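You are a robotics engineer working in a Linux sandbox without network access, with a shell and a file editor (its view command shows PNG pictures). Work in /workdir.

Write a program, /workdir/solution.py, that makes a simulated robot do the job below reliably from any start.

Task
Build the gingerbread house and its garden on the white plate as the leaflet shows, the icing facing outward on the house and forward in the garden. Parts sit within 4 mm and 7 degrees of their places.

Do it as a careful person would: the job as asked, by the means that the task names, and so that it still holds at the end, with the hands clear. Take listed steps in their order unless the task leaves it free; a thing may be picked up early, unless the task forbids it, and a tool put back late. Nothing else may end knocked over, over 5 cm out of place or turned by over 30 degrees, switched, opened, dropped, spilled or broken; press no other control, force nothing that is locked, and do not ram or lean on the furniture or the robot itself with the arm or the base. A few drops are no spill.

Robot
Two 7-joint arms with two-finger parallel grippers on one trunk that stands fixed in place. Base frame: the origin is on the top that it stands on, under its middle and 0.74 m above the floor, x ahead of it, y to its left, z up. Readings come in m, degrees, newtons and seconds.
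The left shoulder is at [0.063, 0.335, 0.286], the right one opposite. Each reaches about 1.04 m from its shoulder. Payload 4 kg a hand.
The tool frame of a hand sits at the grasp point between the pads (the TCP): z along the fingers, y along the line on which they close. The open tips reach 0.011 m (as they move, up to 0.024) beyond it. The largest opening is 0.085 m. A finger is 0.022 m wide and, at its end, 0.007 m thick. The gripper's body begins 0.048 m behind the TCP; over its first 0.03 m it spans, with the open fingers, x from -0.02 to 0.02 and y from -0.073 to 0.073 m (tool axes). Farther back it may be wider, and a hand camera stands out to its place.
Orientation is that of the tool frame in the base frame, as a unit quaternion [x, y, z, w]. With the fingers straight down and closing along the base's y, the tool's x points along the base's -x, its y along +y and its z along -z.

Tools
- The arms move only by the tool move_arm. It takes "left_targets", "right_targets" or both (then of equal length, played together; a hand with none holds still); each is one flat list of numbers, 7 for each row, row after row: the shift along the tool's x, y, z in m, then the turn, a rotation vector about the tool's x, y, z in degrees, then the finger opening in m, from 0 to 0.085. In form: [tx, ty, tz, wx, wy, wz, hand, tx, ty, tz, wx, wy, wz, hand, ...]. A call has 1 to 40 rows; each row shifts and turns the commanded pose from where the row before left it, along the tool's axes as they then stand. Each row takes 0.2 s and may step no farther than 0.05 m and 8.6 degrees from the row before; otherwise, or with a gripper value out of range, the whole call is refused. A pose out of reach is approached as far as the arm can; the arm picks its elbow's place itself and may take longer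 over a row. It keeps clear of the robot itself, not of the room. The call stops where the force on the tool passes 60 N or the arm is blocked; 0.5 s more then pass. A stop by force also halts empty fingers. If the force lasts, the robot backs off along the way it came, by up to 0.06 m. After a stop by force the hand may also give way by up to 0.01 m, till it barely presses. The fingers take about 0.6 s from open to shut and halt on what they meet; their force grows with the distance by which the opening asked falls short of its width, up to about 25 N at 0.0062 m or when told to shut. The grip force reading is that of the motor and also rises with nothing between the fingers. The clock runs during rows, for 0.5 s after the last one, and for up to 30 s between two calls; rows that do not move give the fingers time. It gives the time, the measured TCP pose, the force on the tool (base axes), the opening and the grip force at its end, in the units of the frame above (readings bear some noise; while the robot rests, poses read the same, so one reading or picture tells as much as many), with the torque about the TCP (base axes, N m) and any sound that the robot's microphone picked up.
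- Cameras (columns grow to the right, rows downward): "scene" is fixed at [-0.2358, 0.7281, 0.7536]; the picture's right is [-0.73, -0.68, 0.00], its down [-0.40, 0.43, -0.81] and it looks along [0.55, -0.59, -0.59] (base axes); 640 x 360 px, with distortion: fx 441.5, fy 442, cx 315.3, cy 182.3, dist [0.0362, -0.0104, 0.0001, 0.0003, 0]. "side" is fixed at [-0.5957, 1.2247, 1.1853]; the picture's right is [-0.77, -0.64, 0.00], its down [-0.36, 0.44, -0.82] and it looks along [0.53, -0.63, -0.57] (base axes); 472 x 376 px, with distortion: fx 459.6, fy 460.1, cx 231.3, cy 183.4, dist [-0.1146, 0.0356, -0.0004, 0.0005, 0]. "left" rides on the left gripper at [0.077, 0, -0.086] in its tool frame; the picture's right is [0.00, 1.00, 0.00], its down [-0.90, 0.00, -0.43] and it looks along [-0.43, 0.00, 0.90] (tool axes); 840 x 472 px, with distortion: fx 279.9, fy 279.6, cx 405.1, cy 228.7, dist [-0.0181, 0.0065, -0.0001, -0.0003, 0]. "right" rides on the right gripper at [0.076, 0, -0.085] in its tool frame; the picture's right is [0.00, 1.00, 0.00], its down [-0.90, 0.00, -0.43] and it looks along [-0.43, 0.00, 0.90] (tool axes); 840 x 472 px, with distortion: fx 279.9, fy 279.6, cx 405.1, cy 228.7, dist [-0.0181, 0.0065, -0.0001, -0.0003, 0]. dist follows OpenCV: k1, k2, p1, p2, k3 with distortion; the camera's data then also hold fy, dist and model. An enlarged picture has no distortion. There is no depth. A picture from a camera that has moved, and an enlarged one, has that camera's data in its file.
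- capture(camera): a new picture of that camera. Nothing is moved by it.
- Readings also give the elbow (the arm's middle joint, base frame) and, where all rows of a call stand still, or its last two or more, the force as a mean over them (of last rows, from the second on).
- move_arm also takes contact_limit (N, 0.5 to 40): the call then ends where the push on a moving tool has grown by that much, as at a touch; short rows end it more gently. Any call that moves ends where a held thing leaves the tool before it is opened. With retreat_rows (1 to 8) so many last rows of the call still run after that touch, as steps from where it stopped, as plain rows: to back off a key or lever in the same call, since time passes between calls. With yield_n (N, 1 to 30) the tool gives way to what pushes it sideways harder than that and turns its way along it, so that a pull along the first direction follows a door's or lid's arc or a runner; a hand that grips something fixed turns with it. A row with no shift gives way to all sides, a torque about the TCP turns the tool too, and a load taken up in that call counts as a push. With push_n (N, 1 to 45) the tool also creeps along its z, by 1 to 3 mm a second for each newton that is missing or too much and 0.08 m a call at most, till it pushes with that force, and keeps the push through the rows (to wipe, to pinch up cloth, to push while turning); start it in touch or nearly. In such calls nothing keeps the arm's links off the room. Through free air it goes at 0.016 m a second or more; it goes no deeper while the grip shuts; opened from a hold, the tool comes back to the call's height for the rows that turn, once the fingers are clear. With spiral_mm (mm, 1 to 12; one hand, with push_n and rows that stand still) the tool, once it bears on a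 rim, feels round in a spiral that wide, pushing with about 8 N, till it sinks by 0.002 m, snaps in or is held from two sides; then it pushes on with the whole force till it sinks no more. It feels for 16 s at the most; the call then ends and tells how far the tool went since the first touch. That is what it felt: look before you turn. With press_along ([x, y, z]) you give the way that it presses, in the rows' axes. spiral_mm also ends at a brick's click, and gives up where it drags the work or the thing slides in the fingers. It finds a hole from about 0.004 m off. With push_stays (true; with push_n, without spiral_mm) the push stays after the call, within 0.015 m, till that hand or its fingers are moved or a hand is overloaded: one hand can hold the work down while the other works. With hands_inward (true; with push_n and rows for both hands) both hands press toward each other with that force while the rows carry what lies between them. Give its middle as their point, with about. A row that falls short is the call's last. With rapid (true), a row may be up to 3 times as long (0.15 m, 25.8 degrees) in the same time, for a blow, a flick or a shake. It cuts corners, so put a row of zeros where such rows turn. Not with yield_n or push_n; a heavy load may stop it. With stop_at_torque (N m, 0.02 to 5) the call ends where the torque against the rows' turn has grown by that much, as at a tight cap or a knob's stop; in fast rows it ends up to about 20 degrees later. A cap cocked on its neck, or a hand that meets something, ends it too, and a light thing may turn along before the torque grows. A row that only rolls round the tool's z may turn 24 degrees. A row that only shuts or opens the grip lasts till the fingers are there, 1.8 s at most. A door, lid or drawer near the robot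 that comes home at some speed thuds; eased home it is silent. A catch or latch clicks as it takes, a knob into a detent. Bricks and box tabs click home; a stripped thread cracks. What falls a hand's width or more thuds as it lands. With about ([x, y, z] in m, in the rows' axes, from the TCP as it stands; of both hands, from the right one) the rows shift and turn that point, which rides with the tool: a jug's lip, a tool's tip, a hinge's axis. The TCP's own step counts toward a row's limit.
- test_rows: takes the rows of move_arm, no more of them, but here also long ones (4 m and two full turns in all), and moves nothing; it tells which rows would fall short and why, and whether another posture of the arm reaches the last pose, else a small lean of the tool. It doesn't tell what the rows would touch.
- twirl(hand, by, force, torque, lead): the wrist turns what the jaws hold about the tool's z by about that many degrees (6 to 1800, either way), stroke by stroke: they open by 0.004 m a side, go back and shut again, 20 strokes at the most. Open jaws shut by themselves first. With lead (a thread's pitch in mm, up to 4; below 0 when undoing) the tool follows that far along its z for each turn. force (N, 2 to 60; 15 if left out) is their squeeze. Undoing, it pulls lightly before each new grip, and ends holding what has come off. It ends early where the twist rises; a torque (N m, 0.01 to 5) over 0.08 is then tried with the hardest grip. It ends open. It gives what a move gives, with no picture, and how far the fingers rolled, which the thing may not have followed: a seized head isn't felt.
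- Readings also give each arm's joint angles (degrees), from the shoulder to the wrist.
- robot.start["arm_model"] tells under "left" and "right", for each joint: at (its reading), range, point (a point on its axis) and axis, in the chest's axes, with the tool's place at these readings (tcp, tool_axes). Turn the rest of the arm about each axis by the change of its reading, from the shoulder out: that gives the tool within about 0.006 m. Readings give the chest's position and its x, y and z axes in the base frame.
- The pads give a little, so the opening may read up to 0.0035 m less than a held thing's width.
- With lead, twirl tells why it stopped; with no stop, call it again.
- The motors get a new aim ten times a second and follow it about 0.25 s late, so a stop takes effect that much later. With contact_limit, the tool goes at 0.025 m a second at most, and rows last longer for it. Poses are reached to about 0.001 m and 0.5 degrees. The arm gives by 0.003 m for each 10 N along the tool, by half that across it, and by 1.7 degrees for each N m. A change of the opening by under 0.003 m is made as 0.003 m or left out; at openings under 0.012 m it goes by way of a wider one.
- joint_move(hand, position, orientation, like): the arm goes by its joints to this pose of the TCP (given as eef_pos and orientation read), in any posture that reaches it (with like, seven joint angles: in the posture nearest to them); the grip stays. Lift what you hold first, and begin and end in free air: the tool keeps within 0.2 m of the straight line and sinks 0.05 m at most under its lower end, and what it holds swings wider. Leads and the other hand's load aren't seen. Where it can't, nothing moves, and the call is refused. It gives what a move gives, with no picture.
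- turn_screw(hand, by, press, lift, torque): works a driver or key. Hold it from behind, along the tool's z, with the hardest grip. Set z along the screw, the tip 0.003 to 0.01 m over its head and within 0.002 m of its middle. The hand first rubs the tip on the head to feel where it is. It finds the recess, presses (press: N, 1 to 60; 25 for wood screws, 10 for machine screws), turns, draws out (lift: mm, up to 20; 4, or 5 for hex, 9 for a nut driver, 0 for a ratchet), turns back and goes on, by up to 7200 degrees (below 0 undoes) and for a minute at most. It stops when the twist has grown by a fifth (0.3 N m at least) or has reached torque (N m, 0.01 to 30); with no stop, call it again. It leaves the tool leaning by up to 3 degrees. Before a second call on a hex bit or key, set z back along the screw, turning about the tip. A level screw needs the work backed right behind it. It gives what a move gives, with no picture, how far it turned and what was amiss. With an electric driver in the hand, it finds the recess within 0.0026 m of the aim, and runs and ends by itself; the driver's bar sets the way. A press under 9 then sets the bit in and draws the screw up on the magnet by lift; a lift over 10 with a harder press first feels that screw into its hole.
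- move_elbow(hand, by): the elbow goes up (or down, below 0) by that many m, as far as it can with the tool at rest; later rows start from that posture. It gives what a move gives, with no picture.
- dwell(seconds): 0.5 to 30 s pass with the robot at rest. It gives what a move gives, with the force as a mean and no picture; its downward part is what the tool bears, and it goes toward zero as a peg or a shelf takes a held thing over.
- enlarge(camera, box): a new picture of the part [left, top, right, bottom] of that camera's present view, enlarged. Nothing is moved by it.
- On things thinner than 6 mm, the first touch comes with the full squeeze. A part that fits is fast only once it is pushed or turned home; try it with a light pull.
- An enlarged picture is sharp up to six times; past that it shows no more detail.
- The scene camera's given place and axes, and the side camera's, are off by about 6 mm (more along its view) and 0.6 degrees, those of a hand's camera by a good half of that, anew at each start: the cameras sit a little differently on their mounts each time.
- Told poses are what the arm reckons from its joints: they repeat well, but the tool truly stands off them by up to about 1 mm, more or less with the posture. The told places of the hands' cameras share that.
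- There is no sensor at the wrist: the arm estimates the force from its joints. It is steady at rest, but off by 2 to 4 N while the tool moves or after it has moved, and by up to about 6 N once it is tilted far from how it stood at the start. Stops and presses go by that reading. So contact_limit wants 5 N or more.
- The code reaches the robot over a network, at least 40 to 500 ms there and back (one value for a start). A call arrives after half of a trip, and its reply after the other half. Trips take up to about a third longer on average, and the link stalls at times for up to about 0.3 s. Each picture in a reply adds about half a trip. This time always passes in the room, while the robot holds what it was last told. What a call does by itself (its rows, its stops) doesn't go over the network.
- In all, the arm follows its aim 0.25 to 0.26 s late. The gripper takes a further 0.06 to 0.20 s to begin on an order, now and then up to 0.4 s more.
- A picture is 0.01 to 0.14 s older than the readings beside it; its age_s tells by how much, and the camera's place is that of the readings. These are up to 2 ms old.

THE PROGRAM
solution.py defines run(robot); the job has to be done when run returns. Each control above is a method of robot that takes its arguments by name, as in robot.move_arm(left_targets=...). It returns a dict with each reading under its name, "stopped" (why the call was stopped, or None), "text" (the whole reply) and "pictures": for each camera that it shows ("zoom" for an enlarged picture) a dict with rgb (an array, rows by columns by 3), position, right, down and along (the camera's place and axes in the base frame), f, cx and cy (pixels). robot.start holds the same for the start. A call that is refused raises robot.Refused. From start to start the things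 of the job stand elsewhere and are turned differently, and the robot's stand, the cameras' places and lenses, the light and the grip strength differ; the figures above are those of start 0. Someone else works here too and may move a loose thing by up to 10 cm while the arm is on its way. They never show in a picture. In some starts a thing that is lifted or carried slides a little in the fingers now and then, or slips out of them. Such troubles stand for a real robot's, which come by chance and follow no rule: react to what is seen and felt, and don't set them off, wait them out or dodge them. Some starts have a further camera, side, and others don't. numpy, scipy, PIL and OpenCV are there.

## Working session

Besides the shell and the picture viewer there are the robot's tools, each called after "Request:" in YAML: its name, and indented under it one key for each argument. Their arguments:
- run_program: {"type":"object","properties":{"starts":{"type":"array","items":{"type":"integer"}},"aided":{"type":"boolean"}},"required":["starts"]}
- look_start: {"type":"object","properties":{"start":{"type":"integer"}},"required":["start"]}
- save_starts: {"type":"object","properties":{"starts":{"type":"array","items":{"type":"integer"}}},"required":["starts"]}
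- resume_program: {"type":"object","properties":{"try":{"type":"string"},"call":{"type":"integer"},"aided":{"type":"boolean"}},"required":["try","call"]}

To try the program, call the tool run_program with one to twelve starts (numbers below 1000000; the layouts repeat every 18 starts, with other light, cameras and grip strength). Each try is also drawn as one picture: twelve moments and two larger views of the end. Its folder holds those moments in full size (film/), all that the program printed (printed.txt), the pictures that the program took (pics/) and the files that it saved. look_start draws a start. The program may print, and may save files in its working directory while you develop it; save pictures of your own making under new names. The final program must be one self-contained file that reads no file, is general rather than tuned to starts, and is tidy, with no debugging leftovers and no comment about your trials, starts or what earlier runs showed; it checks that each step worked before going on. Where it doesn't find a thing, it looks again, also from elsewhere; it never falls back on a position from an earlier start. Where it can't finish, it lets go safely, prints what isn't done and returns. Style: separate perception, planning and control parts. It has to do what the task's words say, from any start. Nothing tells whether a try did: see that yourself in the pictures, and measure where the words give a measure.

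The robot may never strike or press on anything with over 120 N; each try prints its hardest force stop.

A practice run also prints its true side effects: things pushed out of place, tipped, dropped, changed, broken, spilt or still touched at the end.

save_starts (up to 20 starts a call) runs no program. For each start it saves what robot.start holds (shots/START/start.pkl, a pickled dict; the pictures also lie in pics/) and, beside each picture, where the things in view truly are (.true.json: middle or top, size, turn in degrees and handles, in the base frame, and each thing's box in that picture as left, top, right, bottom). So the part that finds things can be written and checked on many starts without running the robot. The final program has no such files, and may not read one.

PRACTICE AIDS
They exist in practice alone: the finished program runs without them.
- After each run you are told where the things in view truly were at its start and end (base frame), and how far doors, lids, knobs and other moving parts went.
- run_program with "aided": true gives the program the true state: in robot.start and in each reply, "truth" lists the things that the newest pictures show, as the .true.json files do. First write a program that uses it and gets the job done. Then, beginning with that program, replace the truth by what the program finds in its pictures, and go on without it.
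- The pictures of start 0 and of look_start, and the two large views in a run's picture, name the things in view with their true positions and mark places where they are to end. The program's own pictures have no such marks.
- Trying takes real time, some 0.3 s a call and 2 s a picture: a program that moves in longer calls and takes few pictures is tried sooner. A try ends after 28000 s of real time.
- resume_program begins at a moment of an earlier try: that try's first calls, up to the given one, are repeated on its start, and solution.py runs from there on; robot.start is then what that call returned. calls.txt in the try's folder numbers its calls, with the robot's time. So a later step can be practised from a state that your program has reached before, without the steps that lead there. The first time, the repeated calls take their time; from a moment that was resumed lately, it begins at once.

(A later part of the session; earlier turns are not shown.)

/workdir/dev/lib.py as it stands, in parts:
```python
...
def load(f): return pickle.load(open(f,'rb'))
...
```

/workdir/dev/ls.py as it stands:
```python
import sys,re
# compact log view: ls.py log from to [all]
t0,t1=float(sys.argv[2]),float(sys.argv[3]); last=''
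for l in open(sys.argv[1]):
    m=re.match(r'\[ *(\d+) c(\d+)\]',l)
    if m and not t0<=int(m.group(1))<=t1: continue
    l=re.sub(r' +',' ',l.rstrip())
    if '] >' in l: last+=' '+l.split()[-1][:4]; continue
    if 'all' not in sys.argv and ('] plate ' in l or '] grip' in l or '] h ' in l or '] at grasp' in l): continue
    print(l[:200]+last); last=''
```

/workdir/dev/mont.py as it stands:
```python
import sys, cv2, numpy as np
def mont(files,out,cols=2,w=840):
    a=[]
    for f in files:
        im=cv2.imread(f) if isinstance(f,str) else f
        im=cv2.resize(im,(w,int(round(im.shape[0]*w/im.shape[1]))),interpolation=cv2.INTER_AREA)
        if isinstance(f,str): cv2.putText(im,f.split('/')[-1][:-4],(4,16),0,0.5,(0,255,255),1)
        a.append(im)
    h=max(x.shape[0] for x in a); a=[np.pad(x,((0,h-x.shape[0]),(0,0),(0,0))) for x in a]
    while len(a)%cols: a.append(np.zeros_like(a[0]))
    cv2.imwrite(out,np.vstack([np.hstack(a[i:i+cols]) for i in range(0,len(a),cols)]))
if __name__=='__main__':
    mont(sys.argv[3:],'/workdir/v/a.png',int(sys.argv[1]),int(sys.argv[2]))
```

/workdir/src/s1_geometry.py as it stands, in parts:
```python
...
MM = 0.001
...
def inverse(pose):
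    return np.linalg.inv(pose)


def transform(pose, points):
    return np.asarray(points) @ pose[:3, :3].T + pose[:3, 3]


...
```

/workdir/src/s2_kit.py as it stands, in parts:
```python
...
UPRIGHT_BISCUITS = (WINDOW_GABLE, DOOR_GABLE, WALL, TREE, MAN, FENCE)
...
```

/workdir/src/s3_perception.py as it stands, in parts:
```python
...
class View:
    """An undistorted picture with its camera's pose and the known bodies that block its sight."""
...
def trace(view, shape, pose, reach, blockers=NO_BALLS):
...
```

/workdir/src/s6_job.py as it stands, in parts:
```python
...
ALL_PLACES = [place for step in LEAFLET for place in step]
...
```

View /workdir/v/a.png

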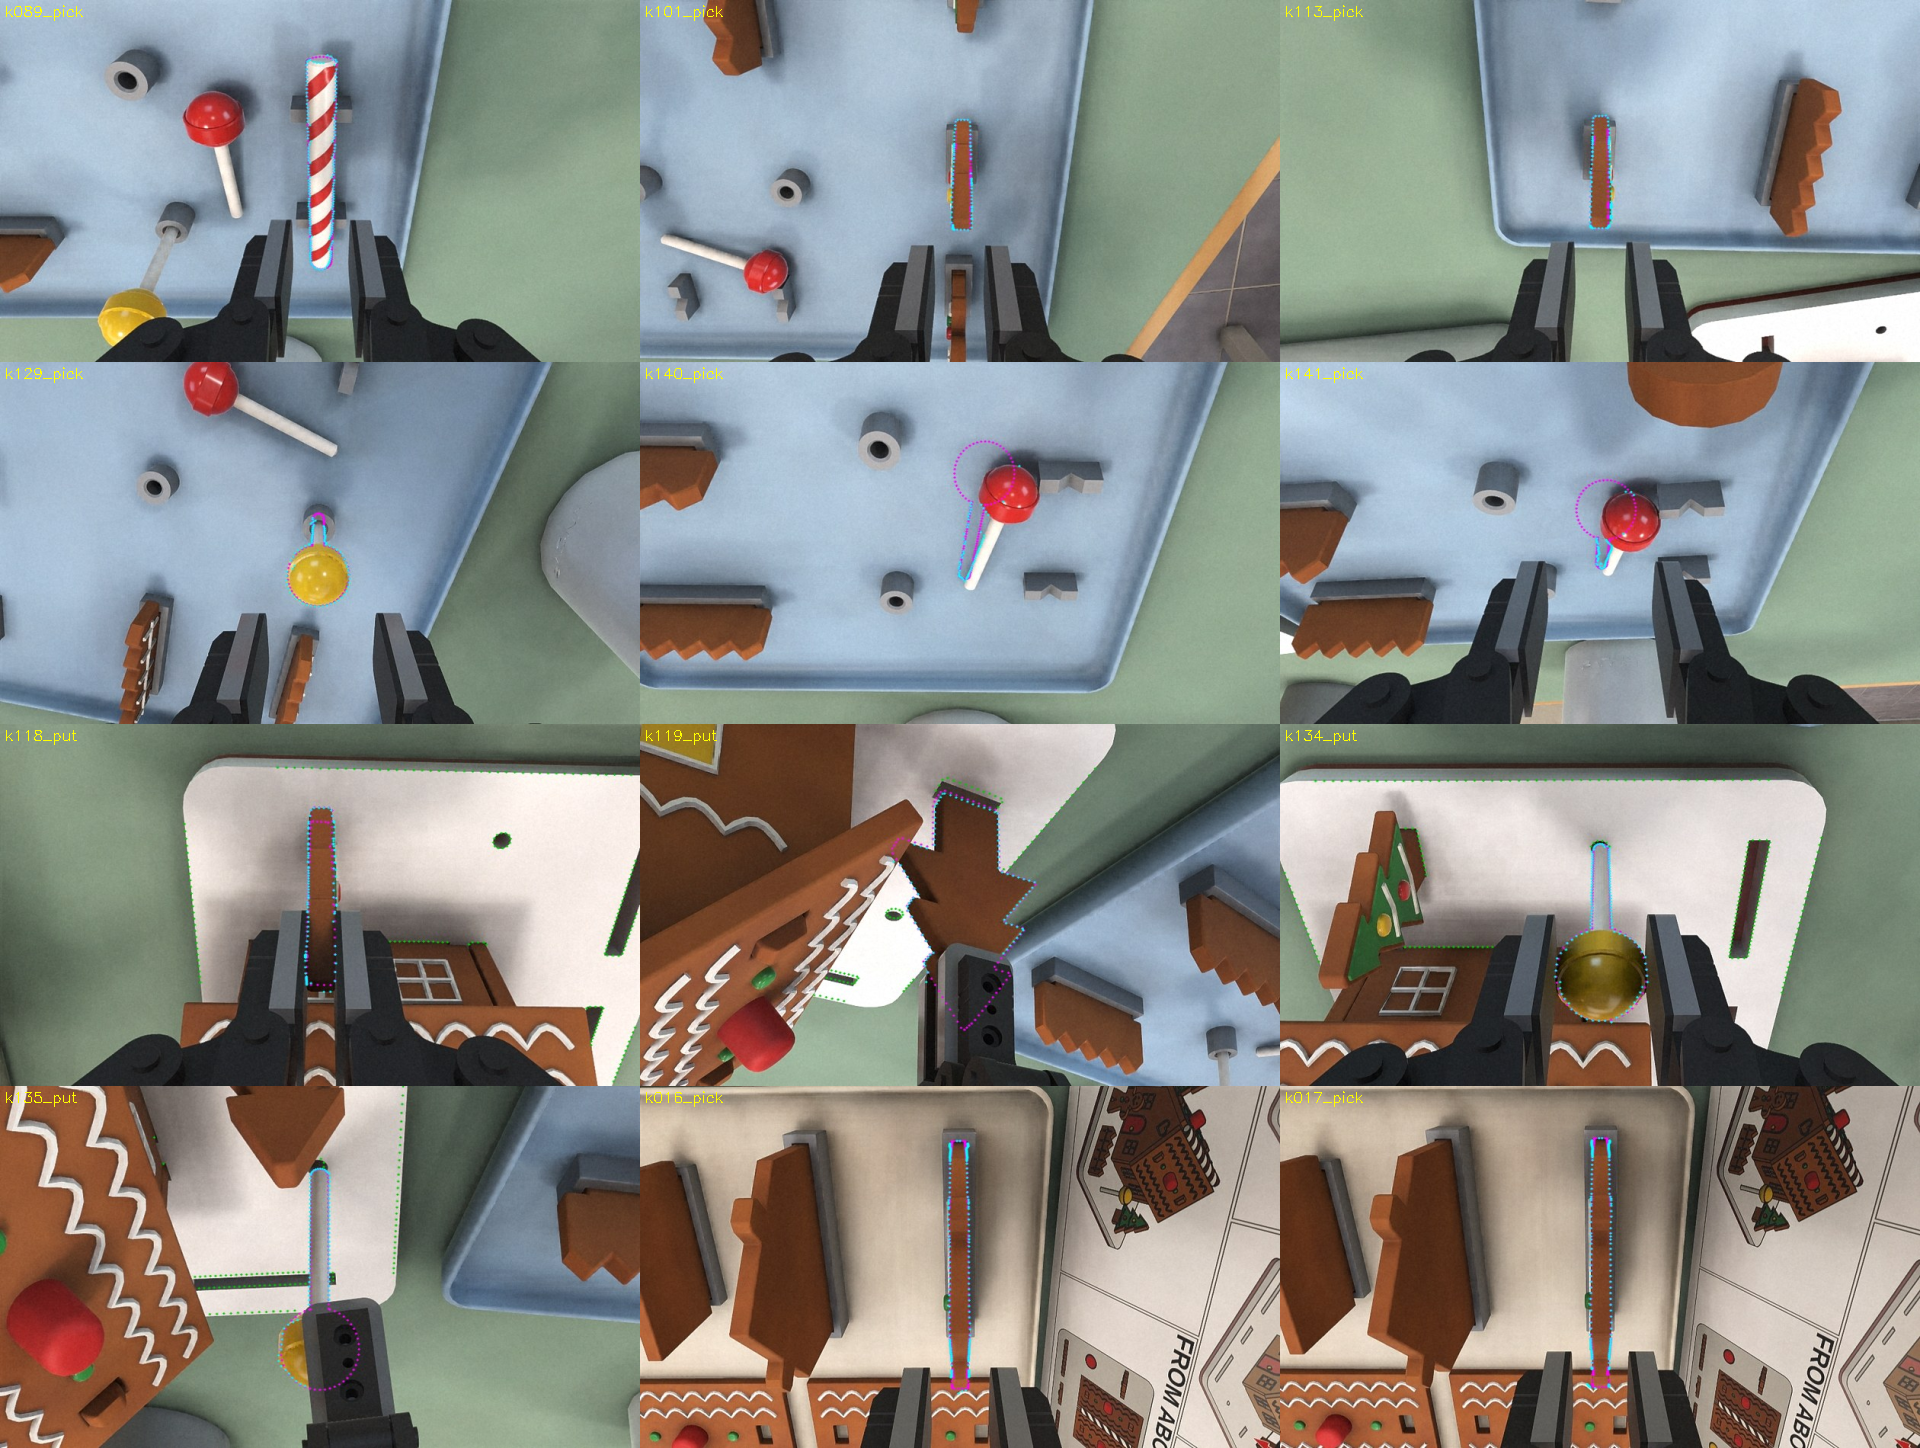

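```bash
cd /workdir; python3 dev/ls.py runs/014_start2/log.txt 716 736 all | grep -v '] plate'; cd dev; cat >> lib.py <<'EOF'
SH={p.shape.name:p.shape for p in ALL_PLACES}
def kept(f):
    d=load(f); rgb=cv2.imdecode(d['png'],1); T=d['told']
    v=View(dict(rgb=rgb,right=T[:3,0],down=T[:3,1],along=T[:3,2],position=T[:3,3],f=d['f'],cx=d['middle'][0],cy=d['middle'][1]),blockers=d['blockers']); v.pose=d['pose']
    v.items=[(SH[n],p) for n,p in d['items']]; v.truth=d['truth']; return v
EOF
cat > res.py <<'EOF'
from lib import *
# residual map of each shape's outline from kept views
import collections
acc=collections.defaultdict(list)
for f in sorted(glob.glob('../runs/014_*/k*_p*.pkl')):
    v=kept(f)
    for s,p in v.items:
        e=trace(v,s,p,1.5*MM); L=transform(inverse(p),e.points); N=e.normals@p[:3,:3]
        acc[s.name].append(np.c_[L,N,e.offsets,e.pixel])
ims=[]
for n,a in acc.items():
    a=np.vstack(a); s=SH[n]
    fy=np.abs(a[:,4])>.95
    print(n,len(a),'face-normal offset +y %.2f -y %.2f'%tuple(np.median(a[fy&(a[:,4]*g>0),6])*1e3 for g in (1,-1)),'in-plane %.2f'%(np.median(a[np.abs(a[:,4])<.3,6])*1e3),'px %.2f'%(np.median(a[:,7])*1e3))
    if s in UPRIGHT_BISCUITS:
        b=a[np.abs(a[:,4])<.5]; P=b[:,:3]+b[:,6:7]*b[:,3:6]/np.hypot(b[:,3],b[:,5])[:,None]**2
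        im=np.full((900,800,3),255,np.uint8); k=7000 if 'gable' in n else 9000; px=lambda P:np.round(np.c_[400+P[:,0]*k,870-P[:,2]*k]).astype(np.int32)
        cv2.polylines(im,[px(s.solids[0].corners)],True,(0,0,255),1)
        for u in px(P): cv2.circle(im,tuple(map(int,u)),1,(0,0,0),-1)
        cv2.imwrite('../v/r_%s.png'%n[:4],im)
EOF
python3 res.py; cd ..; python3 dev/mont.py 3 640 v/r_wind.png v/r_side.png v/r_tree.png
```

```text
[ 716 c446] part q 0.81 [(92, 117), (79, 94)] [-0.11 -0.05 -0.31 0.24 0.42 -0.87] from seat [-0.42 0.1 14.39 0.16 0.61 -0.93] k118 k119
[ 717 c447] h 13.5 lag 0.8 push -0.2 [ 0.05 -0.3 0.8 0.06 0.05 -0.03] F [-1. 0.7 0.9] g 6.8/2.3
[ 718 c448] h 12.7 lag 0.4 push -0.1 [-0.41 0.33 0.4 0.06 0.05 -0.03] F [-1.1 0.6 1. ] g 6.8/2.2
[ 719 c449] h 12.0 lag 0.1 push 0.1 [ 0.15 -0.31 0.1 0.06 0.05 -0.03] F [0. 0.8 1.2] g 6.8/2.2
[ 720 c450] h 9.7 lag 1.8 push 1.6 [-0.42 0.13 1.8 0.06 0.05 -0.03] F [-0.5 1. 2.7] g 6.8/2.0
[ 721 c451] h 7.5 lag 2.1 push 4.0 [-0.28 -0.4 2.11 -0.27 -0.27 -0.03] F [-0.9 0.7 5.1] g 6.8/2.8
[ 722 c454] part q 0.81 [(78, 105), (86, 98)] [ 0.58 0.83 1.75 0.21 -1.1 0.5 ] from seat [ 1.58 0.46 17.02 0.18 -1.13 0.62] k120 k121
[ 724 c455] h 13.5 lag 0.7 push 0.3 [ 0.18 0.57 0.7 0.03 -0.16 0.13] F [-1.5 0. -0.7] g 6.8/2.2
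[ 725 c456] h 12.7 lag 0.7 push 0.7 [-0.38 0.04 0.7 -0.29 0.17 0.12] F [-1.5 0.1 -0.3] g 6.8/2.5
[ 726 c457] h 12.0 lag 0.9 push 0.5 [-0.31 -0.47 0.9 -0.29 0.17 0.12] F [-0.8 1.2 -0.5] g 6.8/2.4
[ 727 c458] h 9.7 lag 1.9 push 3.4 [-0.04 0.5 1.9 0.2 -0.16 0.13] F [-0.5 0.4 2.4] g 6.8/2.3
[ 728 c461] part q 0.73 [(77, 128), (86, 95)] [-0.33 -0.43 -0.17 -0.2 0.45 -0.22] from seat [ 0.22 -0.42 15.46 -0.17 0.29 -0.08] k122 k123
[ 730 c462] h 13.5 lag 0.6 push 1.3 [ 0.2 -0.62 0.56 -0.17 0.29 -0.08] F [-0.2 0.4 -0.9] g 6.8/2.7
[ 731 c463] h 12.7 lag 0.2 push 0.4 [ 0.06 -0.23 0.16 0.23 -0.12 -0.08] F [-1.6 -0.3 -1.8] g 6.8/2.5
[ 732 c464] h 12.0 lag 1.0 push 0.4 [ 0.06 -0.13 0.96 0.23 -0.12 -0.08] F [-1.7 -0.2 -1.8] g 6.8/2.9
[ 732 c465] h 9.7 lag 0.3 push 1.7 [-0.19 0.91 0.26 -0.17 0.29 -0.08] F [-1.1 1.1 -0.5] g 6.8/2.9
[ 734 c466] h 7.5 lag 1.1 push 2.1 [-0.67 -0.14 1.06 -0. 0.29 -0.08] F [-0.6 1.8 -0.1] g 7.1/2.5
[ 735 c467] h 4.5 lag 0.5 push 2.6 [ 0.23 0.05 0.46 -0.01 -0.36 -0.08] F [-1.3 1.4 0.4] g 7.1/2.4
[ 736 c468] h 0.6 lag 0.7 push 2.6 [ 0.45 0.24 0.66 -0.01 -0.36 -0.08] F [-0.7 0.6 0.4] g 7.1/2.7
[ 736 c470] part q 0.86 [(81, 95), (55, 64)] [-0.88 0.06 -0.08 0.26 0.79 -0.47] from seat [-0.32 0.29 1.4 0.24 0.47 -0.54] k124 k125
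window gable 4383 face-normal offset +y 0.11 -y 0.13 in-plane -0.04 px 0.29
side wall 5405 face-normal offset +y 0.15 -y 0.13 in-plane 0.02 px 0.23
door gable 4392 face-normal offset +y 0.13 -y 0.15 in-plane -0.04 px 0.28
roof 7544 face-normal offset +y -0.01 -y -0.02 in-plane -0.00 px 0.33
candy stick 4676 face-normal offset +y -0.05 -y -0.01 in-plane -0.19 px 0.26
tree 2771 face-normal offset +y 0.19 -y 0.45 in-plane -0.12 px 0.24
yellow lollipop 1166 face-normal offset +y -0.17 -y nan in-plane -0.07 px 0.24
red lollipop 125 face-normal offset +y -0.11 -y 0.59 in-plane 0.27 px 0.36
numpy/_core/fromnumeric.py:3860: RuntimeWarning: Mean of empty slice.
  return _methods._mean(a, axis=axis, dtype=dtype,
numpy/_core/_methods.py:144: RuntimeWarning: invalid value encountered in scalar divide
  ret = ret.dtype.type(ret / rcount)
```

View /workdir/v/a.png

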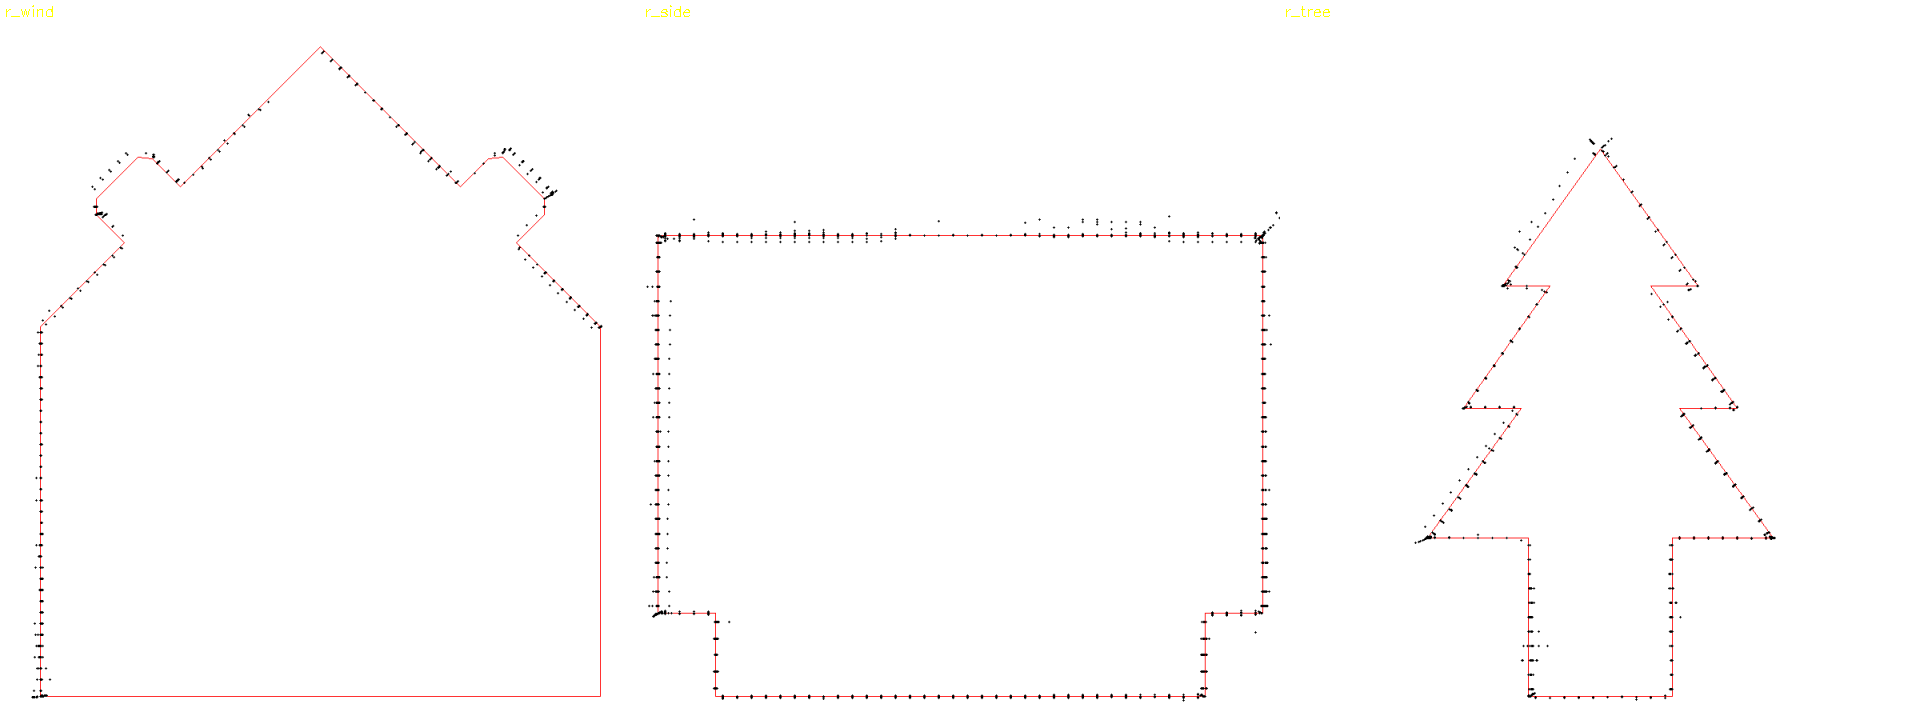

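```bash
cd /workdir; ls runs | head -12; for r in 005_start2 006_start2 007_start2; do echo $r; wc -l runs/$r/log.txt runs/$r/printed.txt 2>/dev/null | head -2; done; sed -n '/^def run/,$p' runs/007_start2/solution.py | head -40; head -50 runs/007_start2/log.txt | cut -c1-170
```

```text
002_start11
003_start2
004_start2
005_start2
006_start2
007_start2
008_start2
008_start9
009_start2
009_start21
009_start4
009_start9
005_start2
  22 runs/005_start2/printed.txt
  22 total
006_start2
  12 runs/006_start2/printed.txt
  12 total
007_start2
   98 runs/007_start2/printed.txt
   98 total
def run(robot):
    L=Arm2(robot,'left',robot.start); R=Arm2(robot,'right',robot.start)
    def show(A,B,name,t,depth,sgn,zoom=2.6):
        c=np.array(t['centre']); Rp=rz(t['yaw']); c=c+Rp[:,1]*(t['size'][1]-0.006)/2*(t['size'][1]<0.02)
        top=t['foot_top_z'][1]
        Rg=rz(t['yaw']+(0 if sgn>0 else 180))@DOWN
        p=np.r_[c[:2],top-depth+0.024]
        if not A.jm(p+[0,0,0.09],Rg): return
        A.go(p+[0,0,0.06],Rg,0.03); A.go(p,Rg,0.03)
        A.shot(name+'_pre')
        st=A.go(p,Rg,0.0); print(name,'gap',st[A.n+'_finger_gap'],st[A.n+'_gripper_force'],st[A.n+'_ft_force'])
        A.go(p+[0,0,0.03],Rg); st=A.go(p+[0,0,0.13],Rg); print(name,'gap',st[A.n+'_finger_gap'],st[A.n+'_gripper_force'],st[A.n+'_ft_force'])
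        A.shot(name+'_own',A.p+A.R@[0,0,0.04],2.)
        s=1 if A.n=='left' else -1
        Rs=rx(-40*s)@rz(0 if s>0 else 180)@rz(0 if sgn>0 else 180)@DOWN
        ps=np.array([0.36,0.08*s,0.25])
        A.jm(ps,Rs)
        tg=ps+Rs[:,2]*(0.024-depth+t['size'][2]/2)
        pb,Rb=look_pose(tg,0.24,-90*s,38,lean=-3)
        B.jm(pb,Rb); B.shot(name+'_face',tg,zoom); 
        pickle.dump((A.p,A.R),open(name+'_hold.pkl','wb'))
        if name in('gable_w','wall'): B.shot(name+'_wide')
        A.jm(p+[0,0,0.13],Rg); A.go(p+[0,0,0.02],Rg); st=A.go(p+[0,0,0.001],Rg,contact_limit=8); print(st[A.n+'_ft_force'])
        A.go(A.cp,Rg,0.03); A.go(p+[0,0,0.12],Rg)
    st=robot.start
    R.jm([0.36,-0.35,0.30],rz(-90)@DOWN)
    show(L,R,'gable_w',T(st,'window gable')[0],0.022,1,2.2)
    show(L,R,'gable_d',T(st,'door gable')[0],0.022,1,2.2)
    show(L,R,'wall',T(st,'side wall biscuit')[0],0.016,1)
    L.jm([0.36,0.30,0.30],rz(90)@DOWN)
    show(R,L,'tree',T(st,'biscuit tree')[0],0.02,1,3)
    show(R,L,'man',T(st,'gingerbread man')[0],0.016,1,3)
    show(R,L,'fence',T(st,'biscuit fence')[0],0.016,1,3)head: cannot open 'runs/007_start2/log.txt' for reading: No such file or directory
```

```bash
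cd /workdir && ls && wc -l src/*.py dev/*.py
```

```text
dev
pics
runs
shots
solution.py
src
start0
v
   118 src/s1_geometry.py
   252 src/s2_kit.py
   363 src/s3_perception.py
   425 src/s4_planning.py
   147 src/s5_control.py
   337 src/s6_job.py
    57 dev/ba.py
    33 dev/base.py
     9 dev/build.py
    55 dev/dbg.py
    42 dev/dry.py
    18 dev/e1.py
    31 dev/e10.py
    11 dev/e2.py
    11 dev/e3.py
    18 dev/e4.py
    34 dev/e5.py
    28 dev/e6.py
    24 dev/e7.py
    50 dev/e8.py
    17 dev/e9.py
    81 dev/kin.py
    26 dev/lib.py
    10 dev/ls.py
    32 dev/meas.py
    13 dev/mont.py
    16 dev/p.py
    20 dev/res.py
    12 dev/t1.py
    26 dev/t2.py
    44 dev/t3.py
    16 dev/t4.py
    11 dev/tr.py
  2387 total
```

```bash
cd /workdir && cat src/s1_geometry.py src/s2_kit.py
```

```text
"""Builds the gingerbread house and its garden on the white plate, as the leaflet shows.

One arm carries each part while the other watches it from the side. The part is measured against
the plate in both hand cameras, lowered into its place by feel, released and then checked.

Sections: geometry, the kit, perception, planning, control, the job.
Lengths are in metres, poses are 4 x 4 matrices and angles are in degrees unless noted.
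"""
import itertools
from dataclasses import dataclass

import cv2
import numpy as np
from scipy.spatial import cKDTree
from scipy.spatial.transform import Rotation

MM = 0.001
UP = np.array([0.0, 0.0, 1.0])
NO_BALLS = np.zeros((0, 4))


# ==================================================================================================
# Geometry
# ==================================================================================================

def make_pose(rotation, position):
    pose = np.eye(4)
    pose[:3, :3] = rotation
    pose[:3, 3] = position
    return pose


def shift(x=0.0, y=0.0, z=0.0):
    return make_pose(np.eye(3), (x, y, z))


def turn(axis, degrees):
    return make_pose(Rotation.from_euler(axis, degrees, degrees=True).as_matrix(), 0.0)


def shifted(poses, offsets):
    """One pose or a stack of poses, shifted along the base's axes."""
    poses = np.array(poses)
    poses[..., :3, 3] += offsets
    return poses


def nudge(step):
    """The pose given by a shift and a rotation vector in radians."""
    return make_pose(Rotation.from_rotvec(step[3:6]).as_matrix(), step[:3])


def step_of(pose):
    return np.r_[pose[:3, 3], Rotation.from_matrix(pose[:3, :3]).as_rotvec()]


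def inverse(pose):
    return np.linalg.inv(pose)


def transform(pose, points):
    return np.asarray(points) @ pose[:3, :3].T + pose[:3, 3]


def unit(vectors):
    return vectors / (np.linalg.norm(vectors, axis=-1, keepdims=True) + 1e-12)


def dot(a, b):
    return np.sum(a * b, axis=-1)


def angle_between(a, b):
    return np.degrees(np.arccos(np.clip(dot(unit(a), unit(b)), -1.0, 1.0)))


def direction(azimuth, elevation):
    az, el = np.radians(azimuth), np.radians(elevation)
    return np.array([np.cos(el) * np.cos(az), np.cos(el) * np.sin(az), np.sin(el)])


def grid(*axes):
    return np.stack(np.meshgrid(*axes, indexing="ij"), -1).reshape(-1, len(axes))


def span(low, high, pitch):
    """Values from low to high that lie at most a pitch apart."""
    return np.linspace(low, high, int(np.ceil((high - low) / pitch - 1e-6)) + 1)


def ramp(values, low, high):
    return np.clip((values - low) / (high - low), 0.0, 1.0)


def as_balls(points, radius):
    """Bodies are handled as rows of balls: x, y, z and radius."""
    points = np.reshape(points, (-1, 3))
    return np.column_stack([points, np.broadcast_to(radius, len(points))])


def move_balls(poses, balls):
    """The balls as they stand at one pose, or at each of a stack of poses."""
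    centres = balls[:, :3] @ np.swapaxes(poses[..., :3, :3], -1, -2) + poses[..., None, :3, 3]
    return np.concatenate([centres, np.broadcast_to(balls[:, 3:], centres.shape[:-1] + (1,))], axis=-1)


def join_balls(groups):
    return np.vstack([NO_BALLS, *groups])


def hidden(points, eye, balls):
    """Which points have one of the balls between themselves and the eye."""
    rays, centres = points - eye, balls[:, :3] - eye
    along = unit(rays) @ centres.T
    nearest = np.clip(along, 0.0, np.linalg.norm(rays, axis=1)[:, None])
    return np.any(dot(centres, centres) - 2 * along * nearest + nearest ** 2 < balls[:, 3] ** 2, axis=1)


# ==================================================================================================
# The kit: its shapes and the leaflet's plan
# ==================================================================================================

THICKNESS = 6.6 * MM
SKIN = THICKNESS / 2
TRAY_FLOOR = 5.0 * MM
HOLDER_HEIGHT = 12.0 * MM
PLATE_TOP = 16.0 * MM
SLOT_DEPTH = 11.5 * MM
BALL_RADIUS = 11.7 * MM
BALL_HEIGHT = 61.5 * MM
KNOB_HEIGHT = 16.0 * MM


def mirrored(right_half):
    """A counter-clockwise outline from its right half, given in millimetres from the bottom up."""
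    left_half = [(-x, z) for x, z in reversed(right_half) if x > 0]
    return np.array(list(right_half) + left_half) * MM


def arc(x, z, radius, first, last):
    return [(x + radius * np.cos(a), z + radius * np.sin(a)) for a in np.radians(span(first, last, 15))]


def disc(radius):
    return np.array(arc(0, 0, radius, 0, 360)[:-1]) * MM


def rectangle(length, width):
    return mirrored([(length / 2, -width / 2), (length / 2, width / 2)])


def walk(outline, pitch):
    """Points along an outline that keep off its corners, with their outward normals."""
    points, normals = [], []
    for first, last in zip(outline, np.roll(outline, -1, axis=0)):
        count = max(1, int(np.linalg.norm(last - first) / pitch))
        points += [first + (last - first) * (i + 0.5) / count for i in range(count)]
        normals += [unit(np.array([last[1] - first[1], first[0] - last[0]]))] * count
    return np.array(points), np.array(normals)


def sight_normals(points, tangents, outward, eye):
    """Normals of the planes through the eye and an edge, pointing to the edge's outer side."""
    normals = unit(np.cross(tangents, points - eye))
    return normals * np.sign(dot(normals, outward))[:, None]


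class Prism:
    """An outline in the x-z plane of its frame, extruded evenly along y."""
    CELL = 0.25 * MM

    def __init__(self, outline, depth, colour, frame=np.eye(4)):
        self.half, self.colour, self.frame = depth / 2, colour, frame
        self.corners = np.insert(outline, 1, 0.0, axis=1)
        self.sides = unit(np.roll(self.corners, -1, axis=0) - self.corners)
        self.rim, self.rim_normals = (np.insert(a, 1, 0.0, axis=1) for a in walk(outline, 2 * MM))
        self.origin = outline.min(0) - 2 * self.CELL
        cells = (outline - self.origin) / self.CELL
        mask = np.zeros(np.ceil(cells.max(0)[::-1]).astype(int) + 3, np.uint8)
        cv2.fillPoly(mask, [np.round(cells * 16).astype(np.int32)], 1, shift=4)
        self.inset = cv2.distanceTransform(mask, cv2.DIST_L2, 3) * self.CELL

    def contains(self, points, margin=0.0):
        local = transform(inverse(self.frame), points)
        cell = np.round((local[..., ::2] - self.origin) / self.CELL).astype(int)
        cell = np.clip(cell, 0, np.array(self.inset.shape[::-1]) - 1)
        return (self.inset[cell[..., 1], cell[..., 0]] > margin) & (np.abs(local[..., 1]) < self.half)

    def face(self, margin, pitch=3 * MM):
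        """Points of the middle plane that keep a margin from the outline."""
        low, high = self.corners.min(0), self.corners.max(0)
        points = transform(self.frame, grid(span(low[0], high[0], pitch), [0.0], span(low[2], high[2], pitch)))
        return points[self.contains(points, margin)]

    def balls(self):
        radius = self.inset.max()
        if radius < self.half:
            ends = self.half - radius
            return as_balls(transform(self.frame, grid([0.0], span(-ends, ends, 3 * MM), [0.0])), radius)
        border = transform(self.frame, (self.rim - self.half * self.rim_normals)[::2])
        return as_balls(np.vstack([self.face(self.half + MM, 4.5 * MM), border]), self.half)

    def contour(self, eye):
        """Points of the edges between a seen and an unseen face, with their sight normals."""
        eye, y_axis = transform(inverse(self.frame), eye), np.array([0.0, 1.0, 0.0])
        points, tangents, outward = [], [], []
        side_seen = dot(eye - self.rim, self.rim_normals) > 0
        for sign in (-1, 1):
            face_seen = sign * eye[1] > self.half
            normals = self.rim_normals[side_seen != face_seen]
            points.append(self.rim[side_seen != face_seen] + sign * self.half * y_axis)
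            tangents.append(np.cross(normals, y_axis))
            outward.append(normals if face_seen else np.tile(sign * y_axis, (len(normals), 1)))
        seen = dot(eye - self.corners, np.cross(y_axis, self.sides)) > 0
        before = np.roll(self.sides, 1, axis=0)
        convex = np.cross(before, self.sides)[:, 1] < 0
        across = span(MM - self.half, self.half - MM, 1.6 * MM)[:, None] * y_axis
        for i in np.flatnonzero(convex & (seen != np.roll(seen, 1))):
            points.append(self.corners[i] + across)
            tangents.append(np.tile(y_axis, (len(across), 1)))
            outward.append(np.tile(before[i] - self.sides[i], (len(across), 1)))
        points = np.vstack(points)
        normals = sight_normals(points, np.vstack(tangents), np.vstack(outward), eye)
        return transform(self.frame, points), normals @ self.frame[:3, :3].T


class Ball:
    def __init__(self, centre, radius, colour):
        self.centre, self.radius, self.colour = np.array(centre), radius, colour

    def contains(self, points):
        return np.linalg.norm(points - self.centre, axis=-1) < self.radius

    def balls(self):
        return as_balls(self.centre, self.radius)

    def contour(self, eye):
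        sine = self.radius / np.linalg.norm(eye - self.centre)
        axes = np.linalg.svd((eye - self.centre)[None])[2][1:]
        around = np.array(arc(0, 0, 1, 0, 360)[:-1] + arc(0, 0, 1, 7.5, 352.5)) @ axes
        normals = sine * unit(eye - self.centre) + np.sqrt(1 - sine ** 2) * around
        return self.centre + self.radius * normals, normals


class Shape:
    """A part in its own frame: x along it, z up from its foot, the icing toward -y."""

    def __init__(self, name, *solids, foot=0.0, studs=NO_BALLS):
        self.name, self.solids, self.foot = name, solids, foot
        self.balls = join_balls([studs] + [solid.balls() for solid in solids])
        self.centre = (self.balls[:, :3].min(0) + self.balls[:, :3].max(0)) / 2

    def contains(self, points):
        return np.any([solid.contains(points) for solid in self.solids], axis=0)

    def contours(self, eye):
        """For each colour, the points of the silhouette and their sight normals."""
        reach = np.geomspace(0.7, 90, 22) * MM
        for solid in self.solids:
            points, normals = solid.contour(eye)
            beside = points + 0.7 * MM * normals
            rays = beside[:, None] + np.r_[-reach, reach][:, None] * unit(eye - beside)[:, None]
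            free = ~self.contains(rays).any(1)
            yield solid.colour, points[free], normals[free]


class Plate:
    """The building plate: its origin is the middle of its top, and its front is toward -y."""
    name = "plate"
    HALF = np.array([125.0, 100.0]) * MM
    SLOTS = [(0, 74.5, 100.7, 7.3), (0, -18.5, 100.7, 7.3), (-46.5, 28, 7.6, 69), (46.5, 28, 7.6, 69),
             (-96, 50, 21, 7.6), (96, 50, 21, 7.6), (-73, -78, 57, 7.6), (73, -78, 57, 7.6), (0, -78, 31, 7.6)]
    HOLES = [(-98, -20), (98, -20)]

    def __init__(self):
        cuts = [rectangle(w, h) + np.array([x, y]) * MM for x, y, w, h in self.SLOTS]
        cuts += [disc(3.25)[::2] + np.array(hole) * MM for hole in self.HOLES]
        points, normals = walk(mirrored([self.HALF * [1, -1] / MM, self.HALF / MM]), 3 * MM)
        straight = (self.HALF - np.abs(points)).max(1) > 22 * MM
        edges = [(points[straight], normals[straight])] + [walk(cut[::-1], 2 * MM) for cut in cuts]
        self.rim, self.rim_normals = (np.insert(np.vstack(a), 2, 0.0, axis=1) for a in zip(*edges))
        self.centre = np.zeros(3)

    def contours(self, eye):
        yield "white", self.rim, sight_normals(self.rim, np.cross(self.rim_normals, [0, 0, 1]), self.rim_normals, eye)


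def biscuit(name, right_half):
    return Shape(name, Prism(mirrored(right_half), THICKNESS, "biscuit"), foot=right_half[0][0] * MM)


def lollipop(colour):
    stick = Prism(disc(2.75), 52 * MM, "stick", shift(z=26 * MM) @ turn("x", 90))
    return Shape(colour + " lollipop", Ball((0, 0, BALL_HEIGHT), BALL_RADIUS, colour), stick)


GABLE_OUTLINE = [(50, 0), (50, 66), (35, 81), (40, 86), (40, 88.8), (32.5, 96.3), (30, 96), (25, 91), (0, 116)]
PLATE = Plate()
WINDOW_GABLE = biscuit("window gable", GABLE_OUTLINE)
DOOR_GABLE = biscuit("door gable", GABLE_OUTLINE)
WALL = biscuit("side wall", [(34, 0), (34, 11.5), (42, 11.5), (42, 64)])
TREE = biscuit("tree", [(10, 0), (10, 22), (24, 22), (11, 40), (19, 40), (7, 57), (13.5, 57), (0, 76)])
MAN = biscuit("gingerbread man", [(15, 0), (15, 13), (14.7, 17), (9, 33), (9, 37), *arc(17, 43, 6, -90, 90),
                                  (9, 49), (9, 51), (6.2, 51), *arc(0, 59.5, 10.5, -45, 75), (0, 70)])
FENCE = biscuit("fence", [(28, 0), (28, 11.5), (36, 11.5), (36, 34.5), (28.8, 41), (21.6, 34.5), (14.4, 41),
                          (7.2, 34.5), (0, 41)])
ROOF = Shape("roof", Prism(rectangle(128, 82), THICKNESS, "biscuit"),
             Prism(disc(8.5), KNOB_HEIGHT, "red", shift(y=-SKIN - KNOB_HEIGHT / 2)),
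             studs=as_balls([(-25 * MM, -SKIN - MM, 0), (25 * MM, -SKIN - MM, 0)], 3.5 * MM))
CANDY = Shape("candy stick", Prism(disc(5.5), 110 * MM, "striped", turn("z", 90)))
RED_LOLLIPOP, YELLOW_LOLLIPOP = lollipop("red"), lollipop("yellow")
UPRIGHT_BISCUITS = (WINDOW_GABLE, DOOR_GABLE, WALL, TREE, MAN, FENCE)
LOLLIPOPS = (RED_LOLLIPOP, YELLOW_LOLLIPOP)


@dataclass(eq=False)
class Place:
    """Where a part belongs in the plate's frame, the way out of there and how deep it engages.

    A part comes down a little aside of its place where it has to pass close to a neighbour,
    and it is let go a short drop above its place.
    """
    shape: Shape
    pose: np.ndarray
    way_out: np.ndarray
    depth: float
    aside: tuple = (0.0, 0.0, 0.0)
    drop: float = 0.6 * MM


def slot(shape, x, y, yaw=0, aside=(0, 0)):
    pose = shift(x * MM, y * MM, -SLOT_DEPTH) @ turn("z", yaw)
    return Place(shape, pose, UP, SLOT_DEPTH, (aside[0] * MM, aside[1] * MM, 0.0))


def roof_side(yaw):
    frame = shift(y=28 * MM, z=-SLOT_DEPTH) @ turn("z", yaw)
    pose = frame @ shift(y=-30 * MM, z=86 * MM) @ turn("x", -45) @ shift(y=-SKIN)
    return Place(ROOF, pose, -pose[:3, 1], 9.5 * MM, drop=MM)


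RIDGE = Place(CANDY, shift(y=28 * MM, z=121.8 * MM - SLOT_DEPTH) @ turn("z", 90), UP, 4 * MM, drop=2.2 * MM)
LEAFLET = [
    [slot(WINDOW_GABLE, 0, 74.5, 180)],
    [slot(WALL, -46.5, 28, -90, (0, -8)), slot(WALL, 46.5, 28, 90, (0, -8))],
    [slot(DOOR_GABLE, 0, -18.5, 0, (0, -6))],
    [roof_side(-90), roof_side(90)],
    [RIDGE],
    [slot(TREE, -96, 50, 0, (-5, 0)), slot(TREE, 96, 50, 0, (5, 0))],
    [slot(YELLOW_LOLLIPOP, 98, -20), slot(RED_LOLLIPOP, -98, -20)],
    [slot(FENCE, -73, -78), slot(FENCE, 73, -78), slot(MAN, 0, -78)],
]


@dataclass(eq=False)
class Part:
    """A part that has been seen, with its pose, and whether it is sure what it is and which way it faces."""
    shape: Shape
    pose: np.ndarray
    sure: bool = True

    @property
    def centre(self):
        return transform(self.pose, self.shape.centre)

    @property
    def balls(self):
        return move_balls(self.pose, self.shape.balls)
```

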